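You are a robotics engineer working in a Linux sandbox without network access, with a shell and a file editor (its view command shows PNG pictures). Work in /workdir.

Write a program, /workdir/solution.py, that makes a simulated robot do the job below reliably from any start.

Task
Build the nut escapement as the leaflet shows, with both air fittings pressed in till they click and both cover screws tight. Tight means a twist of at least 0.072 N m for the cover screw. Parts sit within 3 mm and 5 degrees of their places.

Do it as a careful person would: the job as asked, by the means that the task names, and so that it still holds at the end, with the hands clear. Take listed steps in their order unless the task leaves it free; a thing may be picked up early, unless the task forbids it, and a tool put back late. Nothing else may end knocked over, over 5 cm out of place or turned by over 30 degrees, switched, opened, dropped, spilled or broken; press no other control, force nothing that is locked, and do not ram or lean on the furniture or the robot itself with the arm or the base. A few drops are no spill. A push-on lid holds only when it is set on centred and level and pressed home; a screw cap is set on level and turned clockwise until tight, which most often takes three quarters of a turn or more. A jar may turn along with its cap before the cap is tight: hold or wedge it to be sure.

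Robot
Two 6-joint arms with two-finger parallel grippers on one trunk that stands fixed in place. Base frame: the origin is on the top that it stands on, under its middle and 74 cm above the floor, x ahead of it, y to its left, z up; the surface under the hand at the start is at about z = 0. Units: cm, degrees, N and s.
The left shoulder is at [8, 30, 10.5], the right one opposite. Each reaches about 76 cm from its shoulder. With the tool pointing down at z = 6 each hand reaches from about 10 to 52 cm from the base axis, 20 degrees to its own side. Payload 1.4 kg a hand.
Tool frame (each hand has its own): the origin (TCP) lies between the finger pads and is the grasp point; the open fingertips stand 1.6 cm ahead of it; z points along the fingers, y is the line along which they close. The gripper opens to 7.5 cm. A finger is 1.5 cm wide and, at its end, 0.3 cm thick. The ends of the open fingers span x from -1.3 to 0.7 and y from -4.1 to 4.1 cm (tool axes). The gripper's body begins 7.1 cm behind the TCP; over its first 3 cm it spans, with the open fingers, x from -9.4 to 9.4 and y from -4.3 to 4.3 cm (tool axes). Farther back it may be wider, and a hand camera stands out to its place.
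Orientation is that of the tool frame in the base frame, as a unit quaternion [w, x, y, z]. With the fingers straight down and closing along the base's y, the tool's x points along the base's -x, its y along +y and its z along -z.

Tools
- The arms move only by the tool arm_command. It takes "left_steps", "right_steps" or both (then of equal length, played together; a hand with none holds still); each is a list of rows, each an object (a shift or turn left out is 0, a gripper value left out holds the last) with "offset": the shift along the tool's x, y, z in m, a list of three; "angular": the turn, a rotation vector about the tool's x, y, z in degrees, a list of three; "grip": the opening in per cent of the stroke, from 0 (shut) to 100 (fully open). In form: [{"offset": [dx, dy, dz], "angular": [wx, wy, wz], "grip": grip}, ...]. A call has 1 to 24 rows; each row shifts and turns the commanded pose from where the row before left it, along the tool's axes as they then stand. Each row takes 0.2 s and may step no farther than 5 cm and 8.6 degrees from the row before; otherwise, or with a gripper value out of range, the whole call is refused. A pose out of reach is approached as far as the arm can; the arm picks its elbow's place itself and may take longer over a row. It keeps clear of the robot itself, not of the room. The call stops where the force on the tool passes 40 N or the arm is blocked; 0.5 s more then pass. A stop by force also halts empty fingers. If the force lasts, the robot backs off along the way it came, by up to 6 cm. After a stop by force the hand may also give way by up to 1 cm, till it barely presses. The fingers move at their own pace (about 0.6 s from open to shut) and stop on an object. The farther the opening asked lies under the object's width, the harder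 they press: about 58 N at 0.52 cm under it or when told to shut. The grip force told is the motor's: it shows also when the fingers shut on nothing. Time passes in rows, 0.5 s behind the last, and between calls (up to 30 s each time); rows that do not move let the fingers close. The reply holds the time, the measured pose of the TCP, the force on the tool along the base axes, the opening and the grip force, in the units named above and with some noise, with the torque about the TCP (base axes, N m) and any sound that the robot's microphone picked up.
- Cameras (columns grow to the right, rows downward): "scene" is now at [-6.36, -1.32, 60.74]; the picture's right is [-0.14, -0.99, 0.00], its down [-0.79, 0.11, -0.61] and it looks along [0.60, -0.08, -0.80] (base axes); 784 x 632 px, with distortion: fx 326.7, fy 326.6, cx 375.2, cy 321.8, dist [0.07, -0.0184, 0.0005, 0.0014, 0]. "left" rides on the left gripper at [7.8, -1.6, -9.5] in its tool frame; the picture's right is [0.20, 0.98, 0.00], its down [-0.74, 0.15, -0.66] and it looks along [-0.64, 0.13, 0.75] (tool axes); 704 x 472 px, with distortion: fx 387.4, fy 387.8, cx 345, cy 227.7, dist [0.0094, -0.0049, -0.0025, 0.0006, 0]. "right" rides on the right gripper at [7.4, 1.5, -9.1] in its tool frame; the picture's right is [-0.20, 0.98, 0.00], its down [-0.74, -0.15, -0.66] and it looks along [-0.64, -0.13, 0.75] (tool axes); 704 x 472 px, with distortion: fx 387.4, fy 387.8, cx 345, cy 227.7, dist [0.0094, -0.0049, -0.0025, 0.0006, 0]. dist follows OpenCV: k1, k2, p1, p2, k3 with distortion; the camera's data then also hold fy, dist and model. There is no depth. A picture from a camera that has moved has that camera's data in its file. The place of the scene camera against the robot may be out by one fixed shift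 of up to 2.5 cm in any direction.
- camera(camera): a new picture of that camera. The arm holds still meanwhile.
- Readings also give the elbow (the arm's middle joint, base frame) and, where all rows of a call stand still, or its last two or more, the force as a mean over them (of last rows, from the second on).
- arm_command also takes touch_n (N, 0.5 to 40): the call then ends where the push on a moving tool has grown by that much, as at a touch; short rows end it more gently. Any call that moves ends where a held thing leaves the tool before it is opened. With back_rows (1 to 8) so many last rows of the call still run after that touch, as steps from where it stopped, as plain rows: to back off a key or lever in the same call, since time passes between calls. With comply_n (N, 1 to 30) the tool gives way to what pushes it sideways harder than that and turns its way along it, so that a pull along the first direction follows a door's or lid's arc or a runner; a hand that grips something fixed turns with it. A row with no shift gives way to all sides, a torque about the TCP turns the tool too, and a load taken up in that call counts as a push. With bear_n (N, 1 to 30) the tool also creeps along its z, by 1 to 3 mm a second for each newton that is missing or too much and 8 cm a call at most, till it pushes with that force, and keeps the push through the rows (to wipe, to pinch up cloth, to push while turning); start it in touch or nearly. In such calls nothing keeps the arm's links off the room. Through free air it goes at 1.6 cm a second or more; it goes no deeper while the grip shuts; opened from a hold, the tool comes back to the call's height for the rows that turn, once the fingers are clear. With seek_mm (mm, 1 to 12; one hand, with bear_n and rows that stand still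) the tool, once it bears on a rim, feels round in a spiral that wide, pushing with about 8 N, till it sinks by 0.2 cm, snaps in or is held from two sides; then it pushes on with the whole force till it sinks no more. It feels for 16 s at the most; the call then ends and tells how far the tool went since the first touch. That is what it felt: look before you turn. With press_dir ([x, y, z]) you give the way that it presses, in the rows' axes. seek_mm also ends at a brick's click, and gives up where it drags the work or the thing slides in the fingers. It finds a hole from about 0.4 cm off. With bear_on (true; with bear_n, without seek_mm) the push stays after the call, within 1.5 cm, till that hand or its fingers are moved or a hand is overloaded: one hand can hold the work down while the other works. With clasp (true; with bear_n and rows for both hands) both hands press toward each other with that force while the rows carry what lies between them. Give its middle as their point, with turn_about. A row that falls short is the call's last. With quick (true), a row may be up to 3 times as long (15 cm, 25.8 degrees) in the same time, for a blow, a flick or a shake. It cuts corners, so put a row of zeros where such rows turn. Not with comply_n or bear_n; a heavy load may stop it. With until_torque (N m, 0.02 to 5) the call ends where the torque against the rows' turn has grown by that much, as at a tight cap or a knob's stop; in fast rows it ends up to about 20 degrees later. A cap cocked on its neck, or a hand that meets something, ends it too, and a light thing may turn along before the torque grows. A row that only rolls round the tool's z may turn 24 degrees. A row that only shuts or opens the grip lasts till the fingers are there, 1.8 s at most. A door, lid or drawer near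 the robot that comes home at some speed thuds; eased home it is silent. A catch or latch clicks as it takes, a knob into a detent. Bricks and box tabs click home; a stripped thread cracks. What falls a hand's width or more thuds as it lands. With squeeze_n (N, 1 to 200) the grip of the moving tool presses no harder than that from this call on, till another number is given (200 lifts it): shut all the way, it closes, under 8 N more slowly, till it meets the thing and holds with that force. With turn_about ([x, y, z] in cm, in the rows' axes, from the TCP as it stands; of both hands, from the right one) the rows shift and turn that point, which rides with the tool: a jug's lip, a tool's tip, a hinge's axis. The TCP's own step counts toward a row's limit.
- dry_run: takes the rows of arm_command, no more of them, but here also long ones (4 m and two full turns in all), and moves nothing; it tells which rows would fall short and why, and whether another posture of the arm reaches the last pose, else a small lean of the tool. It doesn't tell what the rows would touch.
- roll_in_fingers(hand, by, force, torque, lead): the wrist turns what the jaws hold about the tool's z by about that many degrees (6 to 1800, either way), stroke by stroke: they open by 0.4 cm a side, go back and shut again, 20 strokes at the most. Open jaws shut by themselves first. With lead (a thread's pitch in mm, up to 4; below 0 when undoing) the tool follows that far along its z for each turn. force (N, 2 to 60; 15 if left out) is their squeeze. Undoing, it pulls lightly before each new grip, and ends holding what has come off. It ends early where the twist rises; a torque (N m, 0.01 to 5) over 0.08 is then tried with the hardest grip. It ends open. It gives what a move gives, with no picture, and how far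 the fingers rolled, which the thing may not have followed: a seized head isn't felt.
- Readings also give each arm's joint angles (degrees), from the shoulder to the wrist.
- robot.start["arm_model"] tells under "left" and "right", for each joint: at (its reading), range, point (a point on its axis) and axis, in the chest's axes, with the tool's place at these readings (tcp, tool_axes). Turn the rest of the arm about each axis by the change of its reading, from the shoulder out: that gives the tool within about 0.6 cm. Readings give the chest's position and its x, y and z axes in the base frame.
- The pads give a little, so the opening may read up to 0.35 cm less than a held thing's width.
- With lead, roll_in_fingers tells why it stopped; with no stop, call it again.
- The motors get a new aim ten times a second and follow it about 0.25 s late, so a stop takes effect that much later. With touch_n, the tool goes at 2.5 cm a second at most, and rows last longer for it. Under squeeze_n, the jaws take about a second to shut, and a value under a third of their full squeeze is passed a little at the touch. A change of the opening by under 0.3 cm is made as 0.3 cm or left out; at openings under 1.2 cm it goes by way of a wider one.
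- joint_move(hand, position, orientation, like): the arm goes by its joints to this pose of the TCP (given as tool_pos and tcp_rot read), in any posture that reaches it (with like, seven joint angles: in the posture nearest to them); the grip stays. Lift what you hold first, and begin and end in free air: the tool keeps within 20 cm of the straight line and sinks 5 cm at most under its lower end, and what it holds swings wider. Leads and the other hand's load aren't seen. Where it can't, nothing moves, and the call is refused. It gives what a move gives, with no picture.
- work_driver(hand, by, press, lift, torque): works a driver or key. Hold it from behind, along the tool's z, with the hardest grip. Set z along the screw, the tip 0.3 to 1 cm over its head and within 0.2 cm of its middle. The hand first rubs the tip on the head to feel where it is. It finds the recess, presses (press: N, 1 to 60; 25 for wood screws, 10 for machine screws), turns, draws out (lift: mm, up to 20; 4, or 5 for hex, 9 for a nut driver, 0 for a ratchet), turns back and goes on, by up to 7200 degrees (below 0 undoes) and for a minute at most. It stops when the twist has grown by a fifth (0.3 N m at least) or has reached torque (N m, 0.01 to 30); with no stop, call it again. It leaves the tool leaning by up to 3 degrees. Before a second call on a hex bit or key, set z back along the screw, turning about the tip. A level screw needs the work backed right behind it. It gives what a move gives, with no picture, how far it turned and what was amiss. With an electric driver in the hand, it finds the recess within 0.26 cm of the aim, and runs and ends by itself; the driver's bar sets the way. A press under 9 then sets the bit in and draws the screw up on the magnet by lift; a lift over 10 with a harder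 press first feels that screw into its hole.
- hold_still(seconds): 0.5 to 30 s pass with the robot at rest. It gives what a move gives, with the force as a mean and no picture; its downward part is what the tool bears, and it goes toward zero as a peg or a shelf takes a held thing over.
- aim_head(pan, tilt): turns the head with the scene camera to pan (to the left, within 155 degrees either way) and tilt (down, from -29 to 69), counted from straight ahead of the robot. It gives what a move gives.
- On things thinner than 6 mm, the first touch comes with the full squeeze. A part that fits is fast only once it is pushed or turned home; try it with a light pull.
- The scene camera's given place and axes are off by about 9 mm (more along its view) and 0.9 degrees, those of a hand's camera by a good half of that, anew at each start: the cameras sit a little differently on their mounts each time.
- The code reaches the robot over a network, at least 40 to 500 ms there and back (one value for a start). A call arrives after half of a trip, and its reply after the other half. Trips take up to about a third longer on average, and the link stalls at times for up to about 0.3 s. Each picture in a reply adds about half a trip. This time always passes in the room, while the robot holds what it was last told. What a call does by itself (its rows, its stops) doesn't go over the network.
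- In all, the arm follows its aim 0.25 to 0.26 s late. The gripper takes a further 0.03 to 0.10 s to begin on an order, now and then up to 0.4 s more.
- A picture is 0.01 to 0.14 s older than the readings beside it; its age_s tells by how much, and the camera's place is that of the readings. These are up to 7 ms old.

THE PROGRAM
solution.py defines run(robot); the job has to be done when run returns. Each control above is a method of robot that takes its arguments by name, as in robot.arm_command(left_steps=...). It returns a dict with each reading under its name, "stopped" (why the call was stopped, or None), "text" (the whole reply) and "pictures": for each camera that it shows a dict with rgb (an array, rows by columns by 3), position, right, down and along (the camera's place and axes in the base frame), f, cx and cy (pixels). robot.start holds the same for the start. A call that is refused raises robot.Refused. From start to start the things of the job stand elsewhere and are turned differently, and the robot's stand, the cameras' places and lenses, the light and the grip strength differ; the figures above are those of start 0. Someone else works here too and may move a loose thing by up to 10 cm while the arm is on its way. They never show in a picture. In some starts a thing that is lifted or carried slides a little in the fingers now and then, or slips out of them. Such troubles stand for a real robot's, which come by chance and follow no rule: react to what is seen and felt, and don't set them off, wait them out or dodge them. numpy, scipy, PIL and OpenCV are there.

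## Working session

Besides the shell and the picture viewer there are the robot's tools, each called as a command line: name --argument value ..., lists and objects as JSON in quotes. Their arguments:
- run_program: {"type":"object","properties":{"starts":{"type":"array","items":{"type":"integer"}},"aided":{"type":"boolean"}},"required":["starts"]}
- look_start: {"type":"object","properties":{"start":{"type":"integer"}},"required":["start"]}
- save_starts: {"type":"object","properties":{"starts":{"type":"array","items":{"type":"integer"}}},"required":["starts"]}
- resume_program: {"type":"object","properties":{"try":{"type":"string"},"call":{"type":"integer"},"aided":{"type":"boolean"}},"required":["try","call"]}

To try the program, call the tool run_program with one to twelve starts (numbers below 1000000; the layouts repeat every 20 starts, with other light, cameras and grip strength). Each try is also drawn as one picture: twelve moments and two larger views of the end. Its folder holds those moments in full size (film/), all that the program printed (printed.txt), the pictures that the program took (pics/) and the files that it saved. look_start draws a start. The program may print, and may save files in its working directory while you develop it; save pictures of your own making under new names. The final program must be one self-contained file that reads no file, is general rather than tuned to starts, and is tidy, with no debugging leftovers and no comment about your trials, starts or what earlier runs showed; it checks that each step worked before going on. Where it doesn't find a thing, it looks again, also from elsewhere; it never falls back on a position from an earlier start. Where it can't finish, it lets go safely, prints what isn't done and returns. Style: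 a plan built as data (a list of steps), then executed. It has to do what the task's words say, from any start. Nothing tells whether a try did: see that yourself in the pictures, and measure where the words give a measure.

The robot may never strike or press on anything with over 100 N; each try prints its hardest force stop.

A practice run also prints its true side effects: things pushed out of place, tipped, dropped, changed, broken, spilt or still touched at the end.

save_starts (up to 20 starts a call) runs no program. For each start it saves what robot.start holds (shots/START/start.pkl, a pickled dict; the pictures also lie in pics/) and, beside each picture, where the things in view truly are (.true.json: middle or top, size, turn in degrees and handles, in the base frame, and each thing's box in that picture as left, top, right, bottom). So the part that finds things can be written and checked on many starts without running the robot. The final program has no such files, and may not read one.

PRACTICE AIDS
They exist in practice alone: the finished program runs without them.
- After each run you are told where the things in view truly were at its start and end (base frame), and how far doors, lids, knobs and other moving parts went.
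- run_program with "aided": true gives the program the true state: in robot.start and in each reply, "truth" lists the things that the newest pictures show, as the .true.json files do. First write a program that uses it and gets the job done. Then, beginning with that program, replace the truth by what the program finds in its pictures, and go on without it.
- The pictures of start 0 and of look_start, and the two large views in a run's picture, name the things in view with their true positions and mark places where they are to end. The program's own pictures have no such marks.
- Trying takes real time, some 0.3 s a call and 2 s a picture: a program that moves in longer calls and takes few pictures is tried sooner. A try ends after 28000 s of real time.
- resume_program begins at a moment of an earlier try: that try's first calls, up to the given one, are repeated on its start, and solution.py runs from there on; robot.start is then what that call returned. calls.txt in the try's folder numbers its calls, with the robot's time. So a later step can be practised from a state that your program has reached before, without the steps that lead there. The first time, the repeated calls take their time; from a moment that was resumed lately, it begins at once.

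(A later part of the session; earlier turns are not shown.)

View /workdir/tmp/a.png

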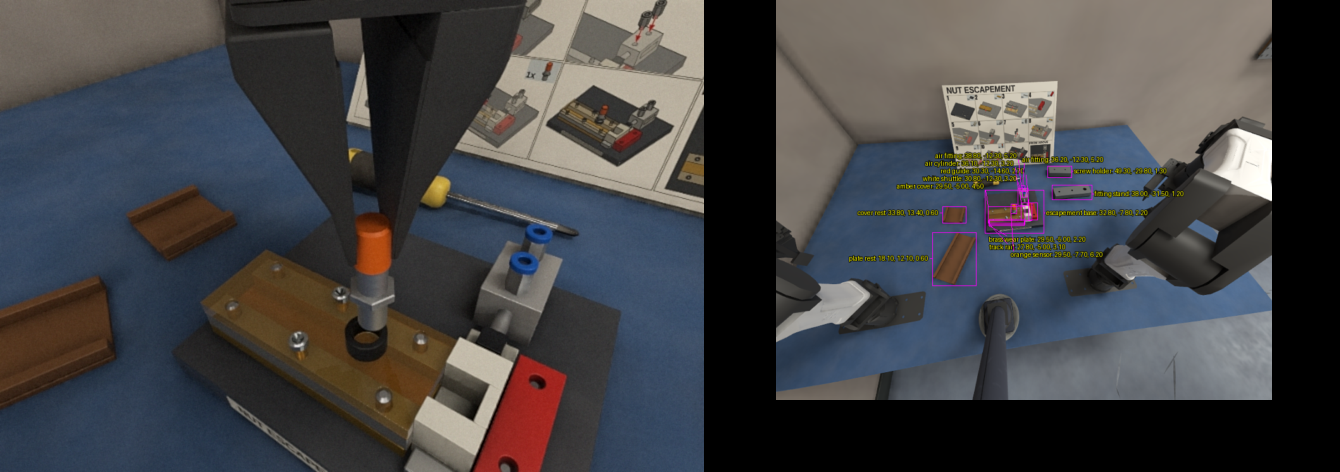

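```bash
cd /workdir; cmp solution.py tmp/tidy1.py && echo same; wc solution.py; ls runs | tail -15; ls runs/037_start131; ls runs/037_start131/pics | wc -l; cat runs/037_start131/printed.txt; tail -60 runs/037_start131/calls.txt
```

```text
same
  2643  15633 137936 solution.py
035_start117
035_start119
036_start103
037_start120
037_start122
037_start125
037_start126
037_start128
037_start129
037_start131
037_start132
037_start134
037_start136
037_start138
037_start139
calls.txt
film
film.png
pics
printed.txt
solution.py
258
Setback: the plate slipped out of the fingers.
Setback: the left arm was stopped.
Setback: the first fitting is nowhere to be found where it can be grasped.
Setback: the first fitting is nowhere to be found where it can be grasped.
Setback: the first fitting is nowhere to be found where it can be grasped.
Not done: first fitting, second fitting, cover, first screw, second screw, sensor.
491 891.5 s camera
492 897.5 s arm_command
493 897.5 s camera
494 906.2 s arm_command
495 907.4 s arm_command
496 907.4 s camera
497 913.3 s arm_command
498 914.5 s arm_command
499 916.2 s aim_head
500 916.3 s camera
501 923.0 s arm_command
502 923.0 s camera
503 928.2 s arm_command
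504 930.0 s aim_head
505 930.0 s camera
506 935.4 s arm_command
507 935.4 s camera
508 940.1 s arm_command
509 945.5 s arm_command
510 947.0 s arm_command
511 947.1 s camera
512 950.8 s arm_command
513 950.9 s camera
514 952.8 s arm_command
515 952.9 s camera
516 958.2 s arm_command
517 963.6 s arm_command
518 964.4 s arm_command
519 964.4 s camera
520 970.3 s arm_command
521 971.1 s arm_command
522 975.5 s arm_command
523 975.5 s camera
524 980.6 s arm_command
525 982.2 s arm_command
526 982.2 s camera
527 984.2 s arm_command
528 989.0 s arm_command
529 989.1 s camera
530 991.7 s arm_command
531 991.8 s camera
532 998.2 s arm_command
533 998.9 s arm_command
534 1002.1 s arm_command
535 1002.1 s camera
536 1007.4 s arm_command
537 1007.5 s camera
538 1011.2 s arm_command
539 1011.2 s camera
540 1014.6 s arm_command
541 1018.3 s arm_command
542 1018.3 s camera
543 1023.1 s arm_command
544 1027.1 s arm_command
545 1027.2 s camera
546 1030.3 s arm_command
547 1030.3 s camera
548 1034.6 s arm_command
549 1034.6 s camera
550 1038.8 s arm_command
```

```bash
cd /workdir/dev; ls; wc -l a_geom.py b_shape.py c_vision.py d_arm.py e_world.py f_plan.py g_work.py h_run.py; cat e_world.py
```

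```text
a_geom.py
b.sh
b_shape.py
ba.py
build.py
c_vision.py
d_arm.py
dbg.py
e1.py
e2.py
e3.py
e40.py
e41.py
e42.py
e43.py
e44.py
e45.py
e46.py
e47.py
e48.py
e50.py
e_world.py
ed.py
exp0.py
exp1.py
f_plan.py
fake.py
g_work.py
h_run.py
kin0.py
lf.sh
lg.sh
m_base.py
m_fing.py
m_fing2.py
m_p2.py
m_parts.py
mo.py
mock.py
mont.py
mv.py
mv0.py
p1.py
p2.py
p3.py
p4.py
p5.py
p6.py
p7.py
p_lean.py
parse4.py
q1.py
reach.py
rect.py
rs.py
rx.py
st.py
t1.py
t10.py
t11.py
t12.py
t13.py
t14.py
t15.py
t16.py
t17.py
t18.py
t19.py
t2.py
t20.py
t21.py
t22.py
t23.py
t24.py
t25.py
t3.py
t30.py
t31.py
t32.py
t33.py
t34.py
t35.py
t36.py
t37.py
t38.py
t39.py
t4.py
t40.py
t41.py
t42.py
t43.py
t44.py
t45.py
t46.py
t47.py
t48.py
t49.py
t5.py
t50.py
t51.py
t52.py
t53.py
t54.py
t55.py
t56.py
t57.py
t58.py
t59.py
t6.py
t60.py
t61.py
t62.py
t63.py
t64.py
t65.py
t66.py
t67.py
t68.py
t69.py
t7.py
t70.py
t71.py
t72.py
t73.py
t74.py
t75.py
t76.py
t77.py
t78.py
t8.py
t80.py
t81.py
t82.py
t83.py
t84.py
t85.py
t86.py
t87.py
t88.py
t89.py
t9.py
t90.py
tidy.sh
truth.py
vis0.py
wrap.py
x_debug.py
    96 a_geom.py
   303 b_shape.py
   338 c_vision.py
   349 d_arm.py
   522 e_world.py
   341 f_plan.py
   652 g_work.py
    52 h_run.py
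  2653 total
from c_vision import *
from d_arm import *


# ---------------------------------------------------------------------------
# The things of the job
# ---------------------------------------------------------------------------

UPRIGHT, ON_REST = np.eye(4), shift(z=1.2)
ON_SIDE = [turn(axis, angle) for axis in (Y, X) for angle in (90, -90)]


def raised(poses, height):
    return shift(z=height) @ poses


def lying(shape, tipped):
    return shift(z=-apply(tipped, shape.corners)[:, 2].min()) @ tipped


def in_stance(shape, placed, stance):
    """The pose in that stance that is most like the given one."""
    middle = apply(placed, shape.middle)
    return flat(*middle[:2], yaw=yaw_of(placed @ inverse(stance))) @ shift(*-apply(stance, shape.middle)[:2]) @ stance


def within(point, reach):
    return lambda spot, margin: norm((spot - point)[:2]) < reach + margin


class Thing:
    """'period' is the turn about its own z that changes nothing. 'stances' are its usual ways to lie, 'tips' rare ones.
    It is 'confirmed' once seen from close by, and 'sure' with two of these: seen closely, plainly, from two sides.
    'misses' are the spots where it seemed to be and wasn't."""

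    def __init__(self, name, shape, period, stances=(UPRIGHT,), tips=(), stands=True, weight=0.0):
        self.name, self.shape, self.period, self.stands, self.weight = name, shape, period, stands, weight
        self.stances, self.odd_stances = stances, [lying(shape, tip) for tip in tips]
        self.stable = [UPRIGHT] * stands + [stance for stance in (*stances, *self.odd_stances) if tilt_of(stance) > 80]
        self.pose, self.stance, self.last_spot, self.on_base = None, None, None, None
        self.confirmed, self.sure, self.lifted, self.seen_from, self.misses = False, False, False, None, []

    @property
    def fitted(self):
        return self.on_base is not None

    @property
    def middle(self):
        return apply(self.pose, self.shape.middle)

    @property
    def spot(self):
        """Where it is or was last known to be, if anywhere."""
        return self.last_spot if self.pose is None else self.middle

    @property
    def top(self):
        return apply(self.pose, self.shape.corners)[:, 2].max()

    def guess(self):
        """The pose, set exactly into its stance; a round thing that lies anyhow is rolled like its stance."""
        if self.stance is None and self.period <= 60 and tilt_of(self.pose) > 45:
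            return max((self.pose @ turn(Z, angle) for angle in range(0, 360, self.period)),
                       key=lambda rolled: rolled[2, 1])
        return self.pose if self.stance is None else in_stance(self.shape, self.pose, self.stance)

    def nearest_turn(self, placed, other):
        """Of the poses that are as good for it as 'placed', the one most like the other."""
        turns = [placed @ turn(Z, angle) for angle in range(0, 360, self.period if self.period > 60 else 1)]
        return max(turns, key=lambda turned: np.trace(turned[:3, :3].T @ other[:3, :3]))

    def sink(self, base, depth):
        self.on_base = shift(z=-depth) @ self.on_base
        self.pose = base.pose @ self.on_base

    def forget(self):
        self.last_spot, self.pose, self.on_base = self.spot, None, None
        self.confirmed, self.sure, self.seen_from = False, False, None

    def reject(self, times):
        self.misses += [self.middle] * times if self.pose is not None else []
        self.forget()

    def missed(self, spot, margin=0.0):
        """How often it has been looked for in vain at that spot."""
        return sum(within(each, 3.0)(spot, -margin) for each in self.misses)


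def make_things():
    """Large and boldly coloured things come first, so that they can't be taken for the small ones."""
    rail, fitting, screw = strip_shape(1.5, 0.97, [0], "grey"), fitting_shape(), screw_shape()
    on_flat, leaning = [lying(fitting, turn(X, 88))], [turn(Y, angle) for angle in (-11, 11, -22, 22)]
    things = [Thing("base", base_shape(), 360),
              Thing("leaflet", leaflet_shape(), 360),
              Thing("guide", guide_shape(), 180, tips=ON_SIDE[:1]),
              Thing("driver", driver_shape(), 360),
              Thing("plate", strip_shape(4.8, 0.77, span(1.65), "brass"), 180, (ON_REST, UPRIGHT),
                    leaning[:1], weight=3.9),
              Thing("stand", stand_shape(), 360),
              Thing("holder", holder_shape(), 180),
              Thing("first rail", rail, 180, (ON_REST, UPRIGHT), ON_SIDE[2:3] + leaning[:1], weight=1.0),
              Thing("second rail", rail, 180, (ON_REST, UPRIGHT), ON_SIDE[2:3] + leaning[:1], weight=1.0),
              Thing("cover", cover_shape(), 360, (UPRIGHT, ON_REST), leaning + [turn(X, 15), turn(X, -15)]),
              Thing("plate rest", rest_shape(15.0), 180),
              Thing("cover rest", rest_shape(6.0), 180),
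              Thing("shuttle", shuttle_shape(), 360, tips=ON_SIDE[:2]),
              Thing("cylinder", cylinder_shape(), 360, tips=ON_SIDE[:2]),
              Thing("sensor", sensor_shape(), 60, tips=[turn(X, 92)]),
              Thing("first fitting", fitting, 60, on_flat, stands=False),
              Thing("second fitting", fitting, 60, on_flat, stands=False),
              Thing("first screw", screw, 10, [], [UPRIGHT, turn(X, 87)]),
              Thing("second screw", screw, 10, [], [UPRIGHT, turn(X, 87)])]
    return {thing.name: thing for thing in things}


def arm_shape(arm, with_hand):
    """The mount and the links of an arm in the base frame, on the large side."""
    x, y, z = arm.shoulder
    joints = [frame[:3, 3] for frame in link_frames(arm.shoulder, arm.links())]
    shape = Shape().box((x - 4.5, x + 4.5), (y - 11, y + 11), (0, 0.5), "dark")
    shape.rod((x, y, 0), (x, y, z + 5), 6.0, "dark")
    for a, b, radius in zip(joints[1:3 + with_hand], joints[2:5], (5.0, 5.5, 4.5)):
        for start, end in itertools.pairwise(np.linspace(a - 3 * unit(b - a), b + 4 * unit(b - a), 4)):
            shape.rod(start, end, radius, "dark")
    return shape.add(hand_shape(round(arm.opening, 1)), arm.true_pose()) if with_hand else shape


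# ---------------------------------------------------------------------------
# Keeping track of where the things are
# ---------------------------------------------------------------------------

GRIPPER_BODY_ROW = 385
NEAR = 11.0
LEVEL = spread_of(0.6, 0.6, 0.05, 0.35, 0.35, 6.0)
LOOSE = spread_of(0.6, 0.6, 0.6, 6.0, 6.0, 6.0)
ANYHOW = spread_of(0.8, 0.8, 0.8, 13.0, 13.0, 8.0)
PROPPED = spread_of(0.4, 0.4, 0.06, 3.0, 3.0, 6.0)
STUCK = spread_of(0.04, 0.04, 0.04, 4.0, 4.0, 20.0)
LEDGES = (0.45, 1.22, 2.22)
FIXED = spread_of(0.03, 0.03, 0.03, 0.1, 0.1, 0.08)
SHAFT = np.linspace((-2.0, 0.0, 1.55), (12.0, 0.0, 1.55), 15)
LEVELS = (0.5, 1.2, 1.8, 2.6, 3.5, 4.4)
TABLE = np.stack(np.meshgrid(np.arange(-2.0, 66.0), np.arange(-75.0, 76.0), [0.0], indexing="ij"), axis=-1)[:, :, 0]


class Shot:
    """A picture from an arm's camera or, with no arm, from the scene camera."""

    def __init__(self, data, mat, errors, arms, arm=None):
        self.picture, self.errors, self.arm, self.stated = Picture(data, mat), errors, arm, stated_pose(data)
        self.screens = []
        if arm:
            self.links, self.picture.blind[GRIPPER_BODY_ROW:] = arm.links(), 1
            self.screens.append((jaws_shape(round(arm.opening, 2)), inverse(arm.camera)))
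            if arm.held:
                self.screens.append((arm.held.thing.shape, inverse(arm.camera) @ arm.held.pose))
        for other in arms:
            self.picture.blind |= self.picture.silhouette(arm_shape(other, other is not arm), inverse(self.camera()), 2)
        screened = [self.picture.silhouette(*screen, 2) for screen in self.screens]
        self.blind = np.max([self.picture.blind] + screened, axis=0)
        self.slopes = errors.slopes(self.camera)

    def camera(self, values=None):
        values = self.errors.values if values is None else values
        if self.arm:
            return self.arm.true_pose(self.links, values) @ self.arm.camera
        return self.stated @ from_twist(values[ERRORS["scene"]])


class Sighting:
    """The fit of a shape that should lie at the guess, give or take the freedom and the errors."""

    def __init__(self, shot, view, guess, freedom, tries=1, start=None, stance=None, is_base=False):
        self.shot, self.view, self.stance, back = shot, view, stance, inverse(shot.camera())
        self.expected = back @ guess
        self.slopes = -carrier(self.expected) @ shot.slopes
        if is_base:
            self.slopes[:, ERRORS["base"]] = np.eye(6)[:, [0, 1, 5]]
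        self.prior = self.slopes @ shot.errors.spread @ self.slopes.T + freedom
        if start is None:
            self.match = best_fit([view], self.expected, self.prior, tries)
        else:
            self.match = fit([view], back @ start, self.expected, self.prior, 0.5 * view.scale(back @ start))
        self.change = twist_of(inverse(self.expected) @ self.match.seen)
        self.inner, self.outer, self.palest = view.colouring(self.match.seen)
        self.near = view.scale(self.match.seen) > NEAR
        self.score = 0.55 * self.match.support + 0.33 * self.inner + 0.12 * self.outer
        self.merit = self.score * (0.75 + 0.25 * self.match.in_sight)
        coloured = self.inner > 0.4 and (not shot.arm or self.palest > (0.2 if self.near else 0.1))
        self.good = self.score > 0.68 and self.match.support > 0.6 and self.match.in_sight > 0.3 and coloured
        self.clear = self.good and self.score > 0.76 and self.match.support > (0.83 if view.shape.radius > 3 else 0.7)

    @property
    def pose(self):
        return self.shot.camera() @ self.match.seen

    def teach(self):
        self.shot.errors.update(self.slopes, self.prior, self.change, self.match.spread)


def planar(freedom, placed):
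    """A spread that is told along the table's axes, in the axes of a thing placed so."""
    return carried(freedom, pose(matrix=placed[:3, :3]))


class World:
    def __init__(self, robot):
        self.robot, self.errors, self.things = robot, Errors(), make_things()
        self.arms = [Arm(robot, side, self.errors) for side in ("left", "right")]
        self.base, self.leaflet, self.base_anchor = self.things["base"], self.things["leaflet"], None
        self.holder, self.screws = self.things["holder"], [self.things["first screw"], self.things["second screw"]]
        self.mats = {name: mat_tone(data["rgb"]) for name, data in robot.start["pictures"].items()}
        self.bare = np.zeros(TABLE.shape[:2], bool)

    def known(self, *without):
        return [thing for thing in self.things.values() if thing.pose is not None and thing not in without]

    def view(self, shot, thing, placed, *without):
        back = inverse(shot.camera())
        eye, middle = shot.camera()[:3, 3], apply(placed, thing.shape.middle)
        screens = [(other.shape, back @ other.pose) for other in self.known(thing, *without)
                   if norm(np.cross(other.middle - eye, unit(middle - eye))) < other.shape.radius + thing.shape.radius]
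        return View(shot.picture, thing.shape, shot.screens + screens)

    def taken(self, shot, *without):
        back = inverse(shot.camera())
        layers = [shot.picture.silhouette(thing.shape, back @ thing.pose, 1) for thing in self.known(*without)]
        return np.max(layers + [shot.blind], axis=0)

    def outlines(self, shot, thing):
        """Marks the edges of the other things."""
        back, layer = inverse(shot.camera()), np.zeros_like(shot.blind)
        for other in self.known(thing):
            view = self.view(shot, other, other.pose, thing)
            for pixel in view.edges(back @ other.pose)[2]:
                radius = 1 + round(0.12 * view.scale(back @ other.pose))
                cv2.circle(layer, np.round(pixel).astype(int).tolist(), radius, 1, -1)
        return layer

    def map_table(self, shot):
        """Notes where the picture shows the bare mat."""
        points = apply(inverse(shot.camera()), TABLE.reshape(-1, 3))
        pixels = shot.picture.project(points)
        ahead = points[:, 2] > 0.3 * np.linalg.norm(points, axis=1)
        shown = ahead & shot.picture.shows(pixels) & (shot.picture.at(shot.blind, pixels) == 0)
        bare = shot.picture.at(shot.picture.colours[COLOUR_INDEX["mat"]], pixels) > 0.3
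        shown &= bare | (shot.picture.at(self.taken(shot), pixels) == 0)
        self.bare = np.where(shown, bare, self.bare.ravel()).reshape(self.bare.shape)

    @property
    def sides(self):
        """How far the mat reaches to the right and to the left, where it meets the wall."""
        ys = TABLE[0, self.bare.sum(axis=0) > 10, 1]
        return ys.min(initial=-45.0), ys.max(initial=60.0)

    def on_table(self, spot, margin):
        right, left = self.sides
        return 3 - margin < spot[0] < 68 + margin and right + 3 - margin < spot[1] < left - 3 + margin

    def gaps(self, thing, placed):
        """How far each point of a thing placed so is from the table and the other things."""
        points = apply(placed, thing.shape.skin[0])
        others = [other for other in self.known(thing)
                  if norm(other.middle - points[0]) < other.shape.radius + 2 * thing.shape.radius]
        gaps = [other.shape.gap(apply(inverse(other.pose), points)) for other in others]
        return np.min([points[:, 2] + 0.3] + gaps, axis=0)

    def clashes(self, thing, sighting):
        """Whether the sighting puts the thing partly inside another."""
        placed = sighting.pose if sighting.stance is None else in_stance(thing.shape, sighting.pose, sighting.stance)
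        return (self.gaps(thing, placed) < -0.25).mean() > 0.1

    def is_screw(self, sighting):
        """The driver's shaft looks like a screw's shank, so a screw has to show its head and lie away from that."""
< truncated 51 characters >ghting.shot.camera()[:3, 3], self.things["driver"]
        head = fit([View(sighting.shot.picture, screw_head_shape(), sighting.view.screens)], seen, seen, FIXED, 1.5)
        ray = unit(apply(sighting.pose, sighting.view.shape.middle) - eye)
        apart = (driver.pose is None
                 or np.linalg.norm(np.cross(apply(driver.pose, SHAFT) - eye, ray), axis=1).min() > 1.3)
        plain = sighting.near and sighting.match.in_sight > 0.7 and sighting.score > 0.78
        return apart and plain and head.support > 0.66 and head.count > 15

    def believable(self, thing, sighting):
        fresh = sighting.near and sighting.clear or thing.missed(apply(sighting.pose, thing.shape.middle)) < 2
        shared = 0.6 if sighting.inner * sighting.outer > 0.8 else 0.45
        return (sighting.good and fresh and (thing not in self.screws or self.is_screw(sighting))
                and not self.clashes(thing, sighting) and sighting.view.borrowed(sighting.match.seen) < shared)

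    def sight(self, shot, thing, guess, stance):
        """Fits a thing in the stance guessed or, where that is clearly better, lying anyhow."""
        view = self.view(shot, thing, guess)
        best = Sighting(shot, view, guess, LOOSE if stance is None else planar(LEVEL, guess),
                        start=guess, stance=stance)
        if shot.arm and thing.shape.radius > 3 and best.score > 0.5:
            unfit = stance is None or self.clashes(thing, best)
            loose = Sighting(shot, view, best.pose, LOOSE, 4) if unfit or best.score < 0.88 else best
            best = loose if unfit or loose.merit > best.merit + 0.03 else best
        if best.stance is None:
            height = apply(best.pose, thing.shape.middle)[2]
            stance = min((*thing.stances, *thing.stable),
                         key=lambda each: abs(apply(each, thing.shape.middle)[2] - height)
                         + norm(each[2, :3] - best.pose[2, :3]) * (thing.period > 60))
            guess = in_stance(thing.shape, best.pose, stance)
            level = Sighting(shot, view, guess, planar(LEVEL, guess), start=guess, stance=stance)
            likely = level.merit > best.merit - 0.03 and surprise(level.change, level.prior) < 30
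            if likely and not self.clashes(thing, level):
                return level
        return best

    def search(self, shot, thing, allowed, stances):
        """The best sighting of a thing in one of the stances on the allowed part of the table, if any is good."""
        search, options = Search(shot.picture, shot.camera(), self.taken(shot, thing), shot.blind), [(0.0, None)]
        for rank, stance in enumerate(stances):
            period = thing.period if tilt_of(stance) < 1 else 360
            for guess in search.candidates(thing.shape, stance, period, allowed, 4):
                sighting = self.sight(shot, thing, guess, None if 3 < tilt_of(stance) < 80 else stance)
                options.append((self.believable(thing, sighting) * (sighting.merit - 0.02 * (rank > 0)), sighting))
        return max(options, key=lambda option: option[0])[1]

    def search_on_top(self, shot, thing, allowed):
        """The best sighting of a thing that has fallen onto others and lies anyhow, if there is a good one."""
        self.locate_base(shot, False)
        unlike, small = [other for other in self.known() if other.shape is not thing.shape], thing.period <= 60
        taken, rough = self.taken(shot, thing, *unlike), []
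        search = Search(shot.picture, shot.camera(), taken, shot.blind, self.outlines(shot, thing))
        rolled = [lying(thing.shape, turn(X, angle))
                  for angle in span(38)[:thing.period // 180] if thing.shape.radius > 5.8]
        on_tip = [(4.6, UPRIGHT)] * (not thing.stands)
        ways = [*itertools.product(LEVELS, thing.stable), *itertools.product((0.0, 1.8), rolled), *on_tip]
        for level, stance in ways:
            props = [within(other.middle, other.shape.radius + thing.shape.radius / 2)
                     for other in self.known(thing, self.leaflet)
                     if other.top > level - 0.3 and within(thing.spot, 12.0)(other.middle, other.shape.radius)]

            def propped(spot, margin):
                return allowed(spot, margin) and any(prop(spot, margin) for prop in props)

            period = thing.period if stance is UPRIGHT else 360
            for guess in search.candidates(thing.shape, raised(stance, level), period, propped, 2 + 3 * small):
                freedom = planar(PROPPED, guess) if small else LOOSE
                rough.append(Sighting(shot, self.view(shot, thing, guess), guess, freedom, start=guess))
        for _ in range(2):
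            rough = sorted(rough, key=lambda each: -each.merit - 0.1 * self.believable(thing, each))[:3]
            rough += [Sighting(shot, each.view, each.pose, planar(4 * PROPPED, each.pose) if small else ANYHOW, 10)
                      for each in rough if not each.clear]
        good = [each for each in rough
                if each.near and (each.clear or each.match.support > 0.77) and self.believable(thing, each)
                and self.gaps(thing, each.pose).min() < (0.6 if small else 1.0)]
        return max(good, key=lambda each: each.merit, default=None)

    def seek(self, shot, thing, allowed, wanted, best=None):
        """Searches for a thing as it usually lies and, if it is wanted, in rarer ways till it shows clearly."""
        searches = [(0.02, self.search, thing.stances), (0.06, self.search, thing.odd_stances),
                    (0.04, self.search_on_top)]
        if thing in self.screws and self.in_holder(shot, thing):
            return
        for lead, search, *stances in searches[:1 + wanted * (1 + bool(shot.arm and thing.lifted))]:
            other = None if best and best.clear else search(shot, thing, allowed, *stances)
            if other and not (best and best.merit + lead > other.merit):
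                best = other
        if best:
            self.accept(thing, best)
        else:
            thing.reject(wanted or not thing.confirmed)

    def accept(self, thing, sighting):
        if sighting.shot.arm and sighting.stance is not None and sighting.score > 0.85 and thing.shape.radius > 3:
            sighting.teach()
        eye = sighting.shot.camera()[:3, 3]
        way = 9.0 if thing.pose is None else norm(thing.middle - apply(sighting.pose, thing.shape.middle))
        again = way < 1.2 and thing.seen_from is not None and (thing.sure or norm(eye - thing.seen_from) > 4.0)
        plain = sighting.clear and sighting.match.in_sight > 0.45 and sighting.stance is not None
        thing.sure = bool(sighting.shot.arm) and np.count_nonzero([sighting.near, again, plain]) >= 2
        thing.pose, thing.stance, thing.confirmed = sighting.pose, sighting.stance, sighting.near
        thing.seen_from = eye if sighting.shot.arm else None
        if thing.stance is None and thing.period <= 60 and tilt_of(thing.pose) > 60:
            self.bring_to_rest(thing, sighting.shot)
        if thing is self.holder and way > 0.7:
            for screw, hole in zip(self.screws, self.holes()):
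                screw.pose = screw.pose if screw.lifted else hole

    def bring_to_rest(self, thing, shot):
        """A picture hardly tells how far off a small thing is; it lies where it first touches something."""
        ray = unit(thing.middle - shot.camera()[:3, 3])
        for placed in (shift(*ray * distance) @ thing.pose for distance in np.arange(-1.0, 1.2, 0.05)):
            if self.gaps(thing, placed).min() < 0.02 or apply(placed, thing.shape.corners)[:, 2].min() < 0:
                thing.pose = placed
                break

    def holes(self):
        return [self.holder.pose @ shift(x, 0, 0.45) for x in span(2.2)]

    def in_holder(self, shot, screw):
        """Whether the picture shows the screw standing in the holder."""
        if self.holder.pose is not None and self.in_sight(shot, self.holder):
            self.check(shot, self.holder, False)
        if self.holder.pose is not None and shot.arm:
            spot = screw.spot
            for hole in sorted(self.holes(), key=lambda each: 0 if spot is None else norm(each[:3, 3] - spot)):
                claimed = any(norm((other.pose - hole)[:3, 3]) < 1.0
                              for other in self.known(screw) if other in self.screws)
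                stands, placed = (False, None) if claimed else self.shows(shot, screw, hole, 0.55)
                if stands:
                    screw.pose, screw.stance, screw.confirmed, screw.sure = placed, None, False, True
                    return True
        return False

    def check(self, shot, thing, wanted=True):
        """Looks whether a thing is still about where it was, and forgets it if not."""
        if thing.fitted:
            return self.locate_base(shot) and self.locate_fitted(shot, thing)
        sighting = self.sight(shot, thing, thing.guess(), thing.stance) if thing.confirmed else None
        self.seek(shot, thing, within(thing.middle, 3.0), wanted,
                  sighting if sighting and self.believable(thing, sighting) else None)

    def in_sight(self, shot, thing):
        seen = inverse(shot.camera()) @ thing.pose
        view = self.view(shot, thing, thing.pose)
        return view.scale(seen) > NEAR and view.edges(seen)[4] > 0.45

    def missing(self):
        held = [arm.held.thing for arm in self.arms if arm.held]
        return [thing for thing in self.things.values() if thing.pose is None and thing not in held]

    def find(self, shot, things, wanted=None):
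        """Searches the whole picture, but from afar not the spots where a closer look has missed the thing."""
        for thing in things:
            def allowed(spot, margin):
                return self.on_table(spot, margin) and bool(shot.arm or not thing.missed(spot, margin))

            if thing is wanted or thing not in self.screws:
                self.seek(shot, thing, allowed, thing is wanted)

    def review(self, shot, wanted=None):
        """Brings what is known of the loose things up to date with a hand camera's picture."""
        for thing in self.known(self.base, self.leaflet):
            if thing is wanted or not (thing.fitted or thing in self.screws) and self.in_sight(shot, thing):
                self.check(shot, thing, thing is wanted)
        self.find(shot, self.missing(), wanted)
        self.map_table(shot)

    def blank_spots(self):
        """Points to look at: those with the most table about them that is neither bare nor known come first."""
        blank = ~self.bare
        for thing in self.known():
            blank &= np.linalg.norm(TABLE - thing.middle, axis=2) > thing.shape.radius + 1
        spots = [np.array([x, self.base.middle[1] + y, 0.0]) for x in (16, 32, 47) for y in (-36, -18, 0, 18, 36)]
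        return sorted(spots, key=lambda spot: -(blank & (np.abs(TABLE - spot).max(axis=2) < 9)).sum())

    # -- The base and what is on it -------------------------------------------

    def anchor_base(self, sighting):
        self.base_anchor = flat(*sighting.pose[:2, 3], yaw=yaw_of(sighting.pose))
        self.errors.values[ERRORS["base"]] = 0.0
        self.errors.loosen("base", (4.0, 4.0, 5.0))
        self.take_base(self.sight_base(sighting.shot, sighting.pose))

    def base_guess(self):
        x, y, yaw = self.errors.values[ERRORS["base"]]
        return self.base_anchor @ flat(x, y, yaw=yaw)

    def sight_base(self, shot, start=None):
        guess = self.base_guess()
        return Sighting(shot, self.view(shot, self.base, guess), guess, FIXED, 1, start, is_base=True)

    def take_base(self, sighting):
        sighting.teach()
        self.base.pose = sighting.pose if sighting.shot.arm else self.base_guess()
        for thing in self.known():
            thing.pose = self.base.pose @ thing.on_base if thing.fitted else thing.pose

    def locate_base(self, shot, aimed_at=True):
        sighting = self.sight_base(shot)
        if aimed_at and (sighting.match.support < 0.72 or norm(sighting.change[:3]) > 0.8):
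            search = Search(shot.picture, shot.camera(), shot.blind, shot.blind)
            starts = search.candidates(self.base.shape, UPRIGHT, 360, within(self.base.middle, 9.0), 4)
            sighting = max([sighting] + [self.sight_base(shot, start) for start in starts], key=lambda each: each.merit)
        match = sighting.match
        found = match.support > 0.55 if aimed_at else match.support > 0.75 and match.count > 80
        if found:
            self.take_base(sighting)
        return found

    def locate_fitted(self, shot, thing):
        """Measures where within its play a fitted thing lies."""
        view = self.view(shot, thing, thing.pose)
        match = best_fit([view], inverse(shot.camera()) @ thing.pose, spread_of(0.04, 0.04, 0.02, 0.1, 0.1, 0.5))
        if match.support > 0.6:
            self.fix(thing, shot.camera() @ match.seen)

    def fix(self, thing, placed):
        thing.pose, thing.on_base = placed, inverse(self.base.pose) @ placed

    def shows(self, shot, thing, seat, least=0.71):
        """Whether the picture shows the thing in that seat, and else where near it; None if it isn't there."""
        view, back = self.view(shot, thing, seat), inverse(shot.camera())
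        snug, loose = (best_fit([view], back @ seat, spread, tries) for spread, tries in
                       ((spread_of(0.05, 0.05, 0.03, 0.3, 0.3, 0.6 if thing.period > 60 else 20), 3),
                        (spread_of(0.2, 0.2, 0.6, 4.0, 4.0, 4.0 if thing.period > 60 else 20), 8)))
        offset = norm(twist_of(inverse(back @ seat) @ snug.seen)[:3])
        if snug.support > max(loose.support - 0.1, least) and offset < 0.22:
            return True, shot.camera() @ snug.seen
        nearby = loose.support > 0.7 and view.colouring(loose.seen)[0] > 0.5
        return False, shot.camera() @ loose.seen if nearby else None

    def is_stuck(self, shot, screw, seat):
        """Whether the picture shows the screw hanging askew on one of the ledges in its hole."""
        view, back = self.view(shot, screw, seat), inverse(shot.camera())
        matches = [best_fit([view], back @ raised(seat, height), carried(STUCK, shift(z=height - 2.4)), 8)
                   for height in LEDGES]
        return any(match.support > 0.75 and match.count > 25 for match in matches)

    def sits(self, shot, thing, seats):
        """Whether the picture shows the thing in one of the seats; if so it counts as fitted."""
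        turned = seats[0] if thing.pose is None else thing.pose
        seat = max(seats, key=lambda each: np.trace(each[:3, :3].T @ turned[:3, :3]))
        fits, placed = self.shows(shot, thing, seat)
        thing.forget()
        thing.pose, thing.stance, thing.confirmed = placed, None, placed is not None
        if fits:
            self.fix(thing, placed)
        return fits
```

```bash
cd /workdir/dev; sed -n 1,330p g_work.py
```

```text
from f_plan import *


# ---------------------------------------------------------------------------
# Looking, picking up and putting down
# ---------------------------------------------------------------------------

class Held:
    """A thing in the fingers; 'pose' is told in the tool frame."""

    FIRM = spread_of(0.08, 0.03, 0.06, 0.5, 1.5, 0.5)
    SLID = spread_of(0.25, 0.08, 0.35, 0.8, 10.0, 0.8)
    SLIDES = [shift(x, 0, z) @ turn(Y, angle) for angle in range(-15, 16, 5)
              for x, z in ((0, 0), (0.3, 0), (-0.3, 0), (0, 0.3), (0, 0.6), (0, -0.3))]

    def __init__(self, thing, grip, held_pose):
        self.thing, self.grip, self.pose, self.settled, self.origin = thing, grip, held_pose, held_pose, thing.pose
        self.swung, self.failures = False, 0

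    def grasp(self, arm):
        """The hold as the planner is to judge it: the fingertips may come to rest a little before the thing does."""
        return Grasp(arm, self.grip, self.grip.settling @ inverse(self.pose) @ shift(z=-0.2))

    def measure(self, shot):
        view, back = View(shot.picture, self.thing.shape, shot.screens[:1]), inverse(shot.arm.camera)
        from_pads = shift(*-PAD) @ self.settled
        rolling = spread_of(0, 0, 0, 0, 0, 8.0 * (self.thing.period <= 60))
        expected, spread = back @ self.settled, carried(self.SLID, from_pads) + rolling

        def merit(each):
            oddness = surprise(twist_of(inverse(expected) @ each.seen), spread)
            return (each.support - 0.006 * oddness) * (each.count / firm.count) ** 0.1

        firm = match = best_fit([view], expected, carried(self.FIRM, from_pads) + rolling)
        if match.support < 0.9 and match.count:
            slid = max([fit([view], back @ shift(*PAD) @ slide @ from_pads, expected, spread, 2.5)
                        for slide in self.SLIDES]
                       + [best_fit([view], expected, 3 * spread, 10)], key=merit)
            unclear = abs(unit(expected[:3, 3]) @ expected[:3, 2]) < 0.55 or firm.count < 43
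            lead = 0.035 + 0.1 * unclear if self.thing.period < 60 else 0.04 + 5 / match.count
            if merit(slid) > max(match.support + lead, 0.6):
                match, self.settled = slid, shot.arm.camera @ slid.seen
        self.pose = shot.arm.camera @ match.seen
        gone = [self.thing.period < 60 and each.support < 0.8 and view.colouring(each.seen)[0] < 0.68
                for each in (firm, match)]
        self.swung = gone[1] or gone[0] and match.count < 0.75 * firm.count
        shot.screens[1] = (self.thing.shape, match.seen)
        return view, match


class Worker:
    def __init__(self, robot):
        self.robot, self.world = robot, World(robot)
        self.planner, self.arms, self.trying, self.stuck = Planner(self.world), self.world.arms, [], False

    def begin(self):
        self.planner.failed, self.planner.reluctance, self.trying, self.stuck = [], 0.0, [], False
        for arm in self.arms:
            arm.heard = ""

    def heard(self, sound):
        return any(sound in arm.heard for arm in self.arms)

    def holder(self):
        return next((arm for arm in self.arms if arm.held), None)

    def look(self, arm=None):
        name = arm.side if arm else "scene"
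        picture = self.robot.camera(camera=name)["pictures"][name]
        if arm:
            arm.read_picture(picture)
        return Shot(picture, self.world.mats[name], self.world.errors, self.arms, arm)

    def insist(self, arm, done):
        if arm.held and arm.opening < arm.held.grip.width - 0.55:
            raise Setback(f"the {arm.held.thing.name} slipped out of the fingers")
        if not done:
            raise Setback(f"the {arm.side} arm was stopped")

    def rise(self, arm, opening=None):
        """Lifts the hand straight up till it is over all things."""
        room, here = Room(self.world, arm), arm.true_pose()
        height = room.height - apply(here, room.outline())[:, 2].min()
        if height > 0.5:
            self.insist(arm, arm.glide(raised(here, min(height, 3.0)), 1.0))
            if height > 3.5:
                self.insist(arm, arm.travel([room.hover(arm.true_pose())], opening))

    def go(self, arm, links, opening=None):
        """Takes the hand over all things to a hovering pose, with the other arm out of the way."""
        for each in sorted(self.arms, key=lambda each: each is arm):
            goal = links if each is arm else PARKED * (each.outward, 1, 1, 1, 1, 1)
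            if np.abs(each.links() - goal).max() > 3.0:
                self.rise(each)
                way = Room(self.world, each).way(each.links(), goal)
                self.insist(each, each.travel(way, opening if each is arm else None))

    def descend(self, arm, goal, opening=None):
        """Takes the hovering hand over a pose in free air, and then down to it."""
        offset = (arm.true_pose() - goal)[:3, 3]
        if norm(offset[:2]) > 2.5 and offset[2] > 1.5:
            self.insist(arm, arm.glide(raised(goal, offset[2] - 1.0)))
        self.insist(arm, arm.glide(goal, opening=opening))
        if arm.is_far_from(goal):
            arm.jump(arm.joints)
            self.insist(arm, arm.glide(goal))
        if arm.is_far_from(goal):
            raise Setback(f"the {arm.side} arm doesn't get where it should")

    def park(self):
        self.go(self.arms[0], PARKED)

    def look_at(self, point, distance, arms=None, roll=0.0, slant=0.0):
        """A picture of that point by the arm that has the best view of it, or None."""
        options = [(*Room(self.world, arm).viewpoint(point, distance, roll, slant), arm) for arm in arms or self.arms]
        links, _, arm = min(options, key=lambda option: option[1] + norm(point - option[2].shoulder) / 25)
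        if links is None:
            return None
        self.go(arm, links, STROKE)
        if arm.opening < STROKE - 0.2:
            arm.grip(STROKE)
        return self.look(arm)

    # -- Getting to know the robot and the table ------------------------------

    def calibrate_camera(self, arm):
        """Finds where the hand's camera truly sits from how it sees the fingers."""
        views, expected = [], inverse(arm.camera)
        poses = [(0, 5, 95, 60, 0, 0), PARKED, (30, 0, 100, 55, 0, 40), PARKED]
        for links, opening in zip(poses, (STROKE, 2.5, 5.0, 1.5)):
            self.insist(arm, arm.travel([np.multiply(links, (arm.outward, 1, 1, 1, 1, 1))], opening))
            views.append(View(self.look(arm).picture, fingers_shape(round(arm.opening, 2))))
            if links is PARKED:
                match = best_fit(views, expected, carried(spread_of(0.35, 0.35, 0.9, 0.6, 0.6, 0.6), expected), 12)
                if match.support > 0.75:
                    break
        if match.support < 0.55:
            raise Setback(f"the {arm.side} camera doesn't show the fingers")
        arm.camera = inverse(match.seen)

    def scene_shots(self):
        """Pictures of the table with the arms out of the way: as the head stands, then turned aside."""
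        for pan in (None, 30.0, -30.0):
            self.park()
            if pan is not None:
                self.robot.aim_head(pan=pan, tilt=55.0)
            shot = self.look()
            self.world.map_table(shot)
            yield shot

    def find_base(self):
        world = self.world
        world.base.pose = None
        for shot in self.scene_shots():
            sighting = world.search(shot, world.base, world.on_table, [UPRIGHT])
            if sighting and sighting.score > 0.8:
                world.anchor_base(sighting)
                world.find(shot, [world.leaflet])
                for arm, (roll, slant) in itertools.product(self.arms, ((-70, 0), (0, 60), (70, 0))):
                    near = self.look_at(world.base.middle, 23.0, [arm], roll, slant)
                    if near:
                        world.locate_base(near)
                world.leaflet.pose = None
                return shot
        raise Setback("the base is nowhere to be seen")

    def survey(self, step):
        for arm in self.arms:
            self.calibrate_camera(arm)
        self.world.find(self.find_base(), self.world.missing())
        for point in self.world.blank_spots()[:4]:
            missing = [thing for thing in self.world.missing() if thing is not self.world.leaflet]
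            if missing:
                self.look_for(missing[0] if len(missing) == 1 else None, point, 28.0)

    def look_for(self, thing, spot, distance, roll=0.0):
        shot = self.look_at(spot, distance, roll=roll, slant=20.0 * bool(roll))
        if shot:
            self.world.review(shot, thing)

    def leads(self, thing):
        """Searches for the thing picture by picture: where it was, all over the table, and in the blank spots."""
        world, spot, thing.misses = self.world, thing.spot, []
        yield
        for roll in VIEW_ROLLS * (spot is not None):
            yield self.look_for(thing, spot, 23.0, roll)
        for other in world.known(world.base, *world.screws):
            other.pose = other.pose if other.confirmed or other.fitted else None
        for shot in self.scene_shots():
            yield world.find(shot, world.missing(), thing)
        for point in world.blank_spots()[:12]:
            yield self.look_for(thing, point, 28.0)

    def sightings(self, thing):
        """Follows up each lead from close by, and yields whenever the thing shows for sure."""
        for _ in self.leads(thing):
            grace = 0
            for roll in 2 * VIEW_ROLLS:
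                grace -= thing.pose is None
                if grace < 0:
                    break
                self.look_for(thing, thing.spot, 23.0, roll)
                if thing.sure:
                    grace = 2
                    yield
            thing.reject(2)

    # -- Picking up -----------------------------------------------------------

    def take(self, thing, seats, rise):
        """Looks at the thing from close by and picks it up. Returns the spot for it on the table, if it needs one."""
        for _ in self.sightings(thing):
            grasp, spot = self.approach(thing, seats, rise)
            if grasp and self.close_on(thing, grasp):
                return spot
        raise Setback(f"the {thing.name} is nowhere to be found where it can be grasped", 3)

    def approach(self, thing, seats, rise):
        """Takes a hand over the best grasp that is clear of the robot. Returns that and any spot on the table."""
        for _ in range(8):
            grasp, spot, final = self.planner.next_move(thing, seats, rise)
            if grasp is None:
                break
            arm, goal = grasp.arm, thing.guess() @ grasp.tool
            self.trying = [(arm, arm.links_for(goal))]
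            self.go(arm, Room(self.world, arm).hover(goal), STROKE)
            if not arm.meets_robot(goal):
                return grasp, None if final else spot
            self.planner.barred += self.trying
        return None, None

    def close_on(self, thing, grasp):
        """Shuts the fingers on the thing, unless a last look shows that it has moved."""
        arm, world = grasp.arm, self.world
        goal = thing.guess() @ grasp.tool
        opening = min(grasp.grip.width + PICK_GAP, STROKE)
        if Room(world, arm).ease(goal, opening)[0] < 1.0:
            opening = grasp.grip.width + RELEASE_GAP
        above = thing.top + 0.8 - apply(goal, TIP_CORNERS)[:, 2].min()
        self.descend(arm, raised(goal, above), min(opening + 1.5, STROKE))
        world.check(self.look(arm), thing)
        if thing.pose is None:
            return False
        placed = thing.nearest_turn(thing.pose, goal @ inverse(grasp.tool))
        change = twist_of(grasp.tool @ inverse(goal) @ placed)
        if norm(change[:3]) > 1.0 or norm(change[3:]) > 15.0:
            return False
        goal = placed @ grasp.tool
        self.insist(arm, arm.glide(raised(goal, above - 0.4), opening=opening))
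        arm.trim(raised(goal, above - 0.4), PAD, np.array([0.1, 0.1, 0.3, 1.5, 1.5, 1.5]), 3)
        self.insist(arm, arm.glide(raised(goal, 0.05), 0.6))
        arm.trim(goal, PAD, np.array([0.08, 0.08, 0.06, 1.2, 1.2, 1.2]), 4)
        before = inverse(arm.true_pose()) @ placed
        arm.grip(0.0)
        arm.grip(0.0)
        if not -min(0.45, 0.27 * grasp.grip.width) < arm.opening - grasp.grip.width < 0.25:
            raise Setback(f"the fingers missed the {thing.name}")
        point, axis = apply(before, grasp.grip.point), before[:3, :3] @ grasp.grip.axis
        squaring = pose(matrix=swing(axis, np.sign(axis[1]) * Y))
        squared = shift(point[0], 0, point[2]) @ squaring @ shift(*-point) @ before
        arm.held = Held(thing, grasp.grip, squared @ grasp.grip.settling)
        thing.forget()
        thing.lifted = True
        arm.change_load()
        return True

    # -- Putting down ---------------------------------------------------------

    def carry(self, arm, placed):
        """Brings the held thing to that pose, which is in free air."""
        goal = placed @ inverse(arm.held.pose)
        self.rise(arm)
        self.go(arm, Room(self.world, arm).hover(goal))
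        self.descend(arm, goal)

    def let_go(self, arm, backing=0.0):
        """Opens the fingers, draws them back along their length by so much and lifts the hand."""
        held = arm.held
        held.thing.pose, held.thing.stance = arm.true_pose() @ held.pose, None
        arm.held = None
        arm.grip(min(held.grip.width + RELEASE_GAP, STROKE))
        arm.change_load()
        if backing:
            self.insist(arm, arm.glide(arm.true_pose() @ shift(z=-backing), 0.5))
        self.rise(arm)

    def set_down(self, arm, spot):
        held, corners = arm.held, arm.held.thing.shape.corners
        placed = spot @ held.grip.settling
        placed = raised(placed, apply(spot, corners)[:, 2].min() - apply(placed, corners)[:, 2].min())
        self.trying = [(arm, arm.links_for(placed @ inverse(held.pose)))]
        self.carry(arm, raised(placed, 1.5))
        held.measure(self.look(arm))
        goal = placed @ inverse(held.pose)
        self.insist(arm, arm.glide(raised(goal, 0.3), 0.7))
        for depth in (0.2, 0.5):
            self.insist(arm, arm.glide(raised(goal, -depth), 0.3, free=False))
            if self.height_over(arm, placed) < 0.3:
                break
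        if self.height_over(arm, placed) > 0.7:
            raise Setback(f"the {held.thing.name} doesn't come down on the table")
        self.let_go(arm, 1.5)
        held.thing.pose, held.thing.confirmed = spot, False
        self.planner.reluctance += 4.0

    def fetch(self, step):
        """Picks the thing up, by way of the table if need be, in a grasp that can take it to its seat."""
        thing, arm = self.world.things[step.thing], self.holder()
        if arm:
            spot = self.planner.better_hold(arm, *self.goal(step))
            if spot is None:
                return arm
            self.set_down(arm, spot)
        for _ in range(4):
            spot = self.take(thing, *self.goal(step))
            if spot is None:
                return self.holder()
            self.set_down(self.holder(), spot)
        raise Setback(f"no grasp takes the {thing.name} to its seat")

    def goal(self, step):
        """The poses in which the thing is let go, and how far above them it has to be held first."""
        return raised(self.seats(step), step.drop), step.entry - step.drop + 0.8

    def seats(self, step):
        """The poses in which the thing is in its place."""
        world, period = self.world, self.world.things[step.thing].period
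        host = world.base.pose @ world.things[step.host].on_base if step.host else world.base.pose
        return np.array([host @ flat(*step.seat, yaw) for yaw in range(0, 360, period if period > 60 else 10)])
```

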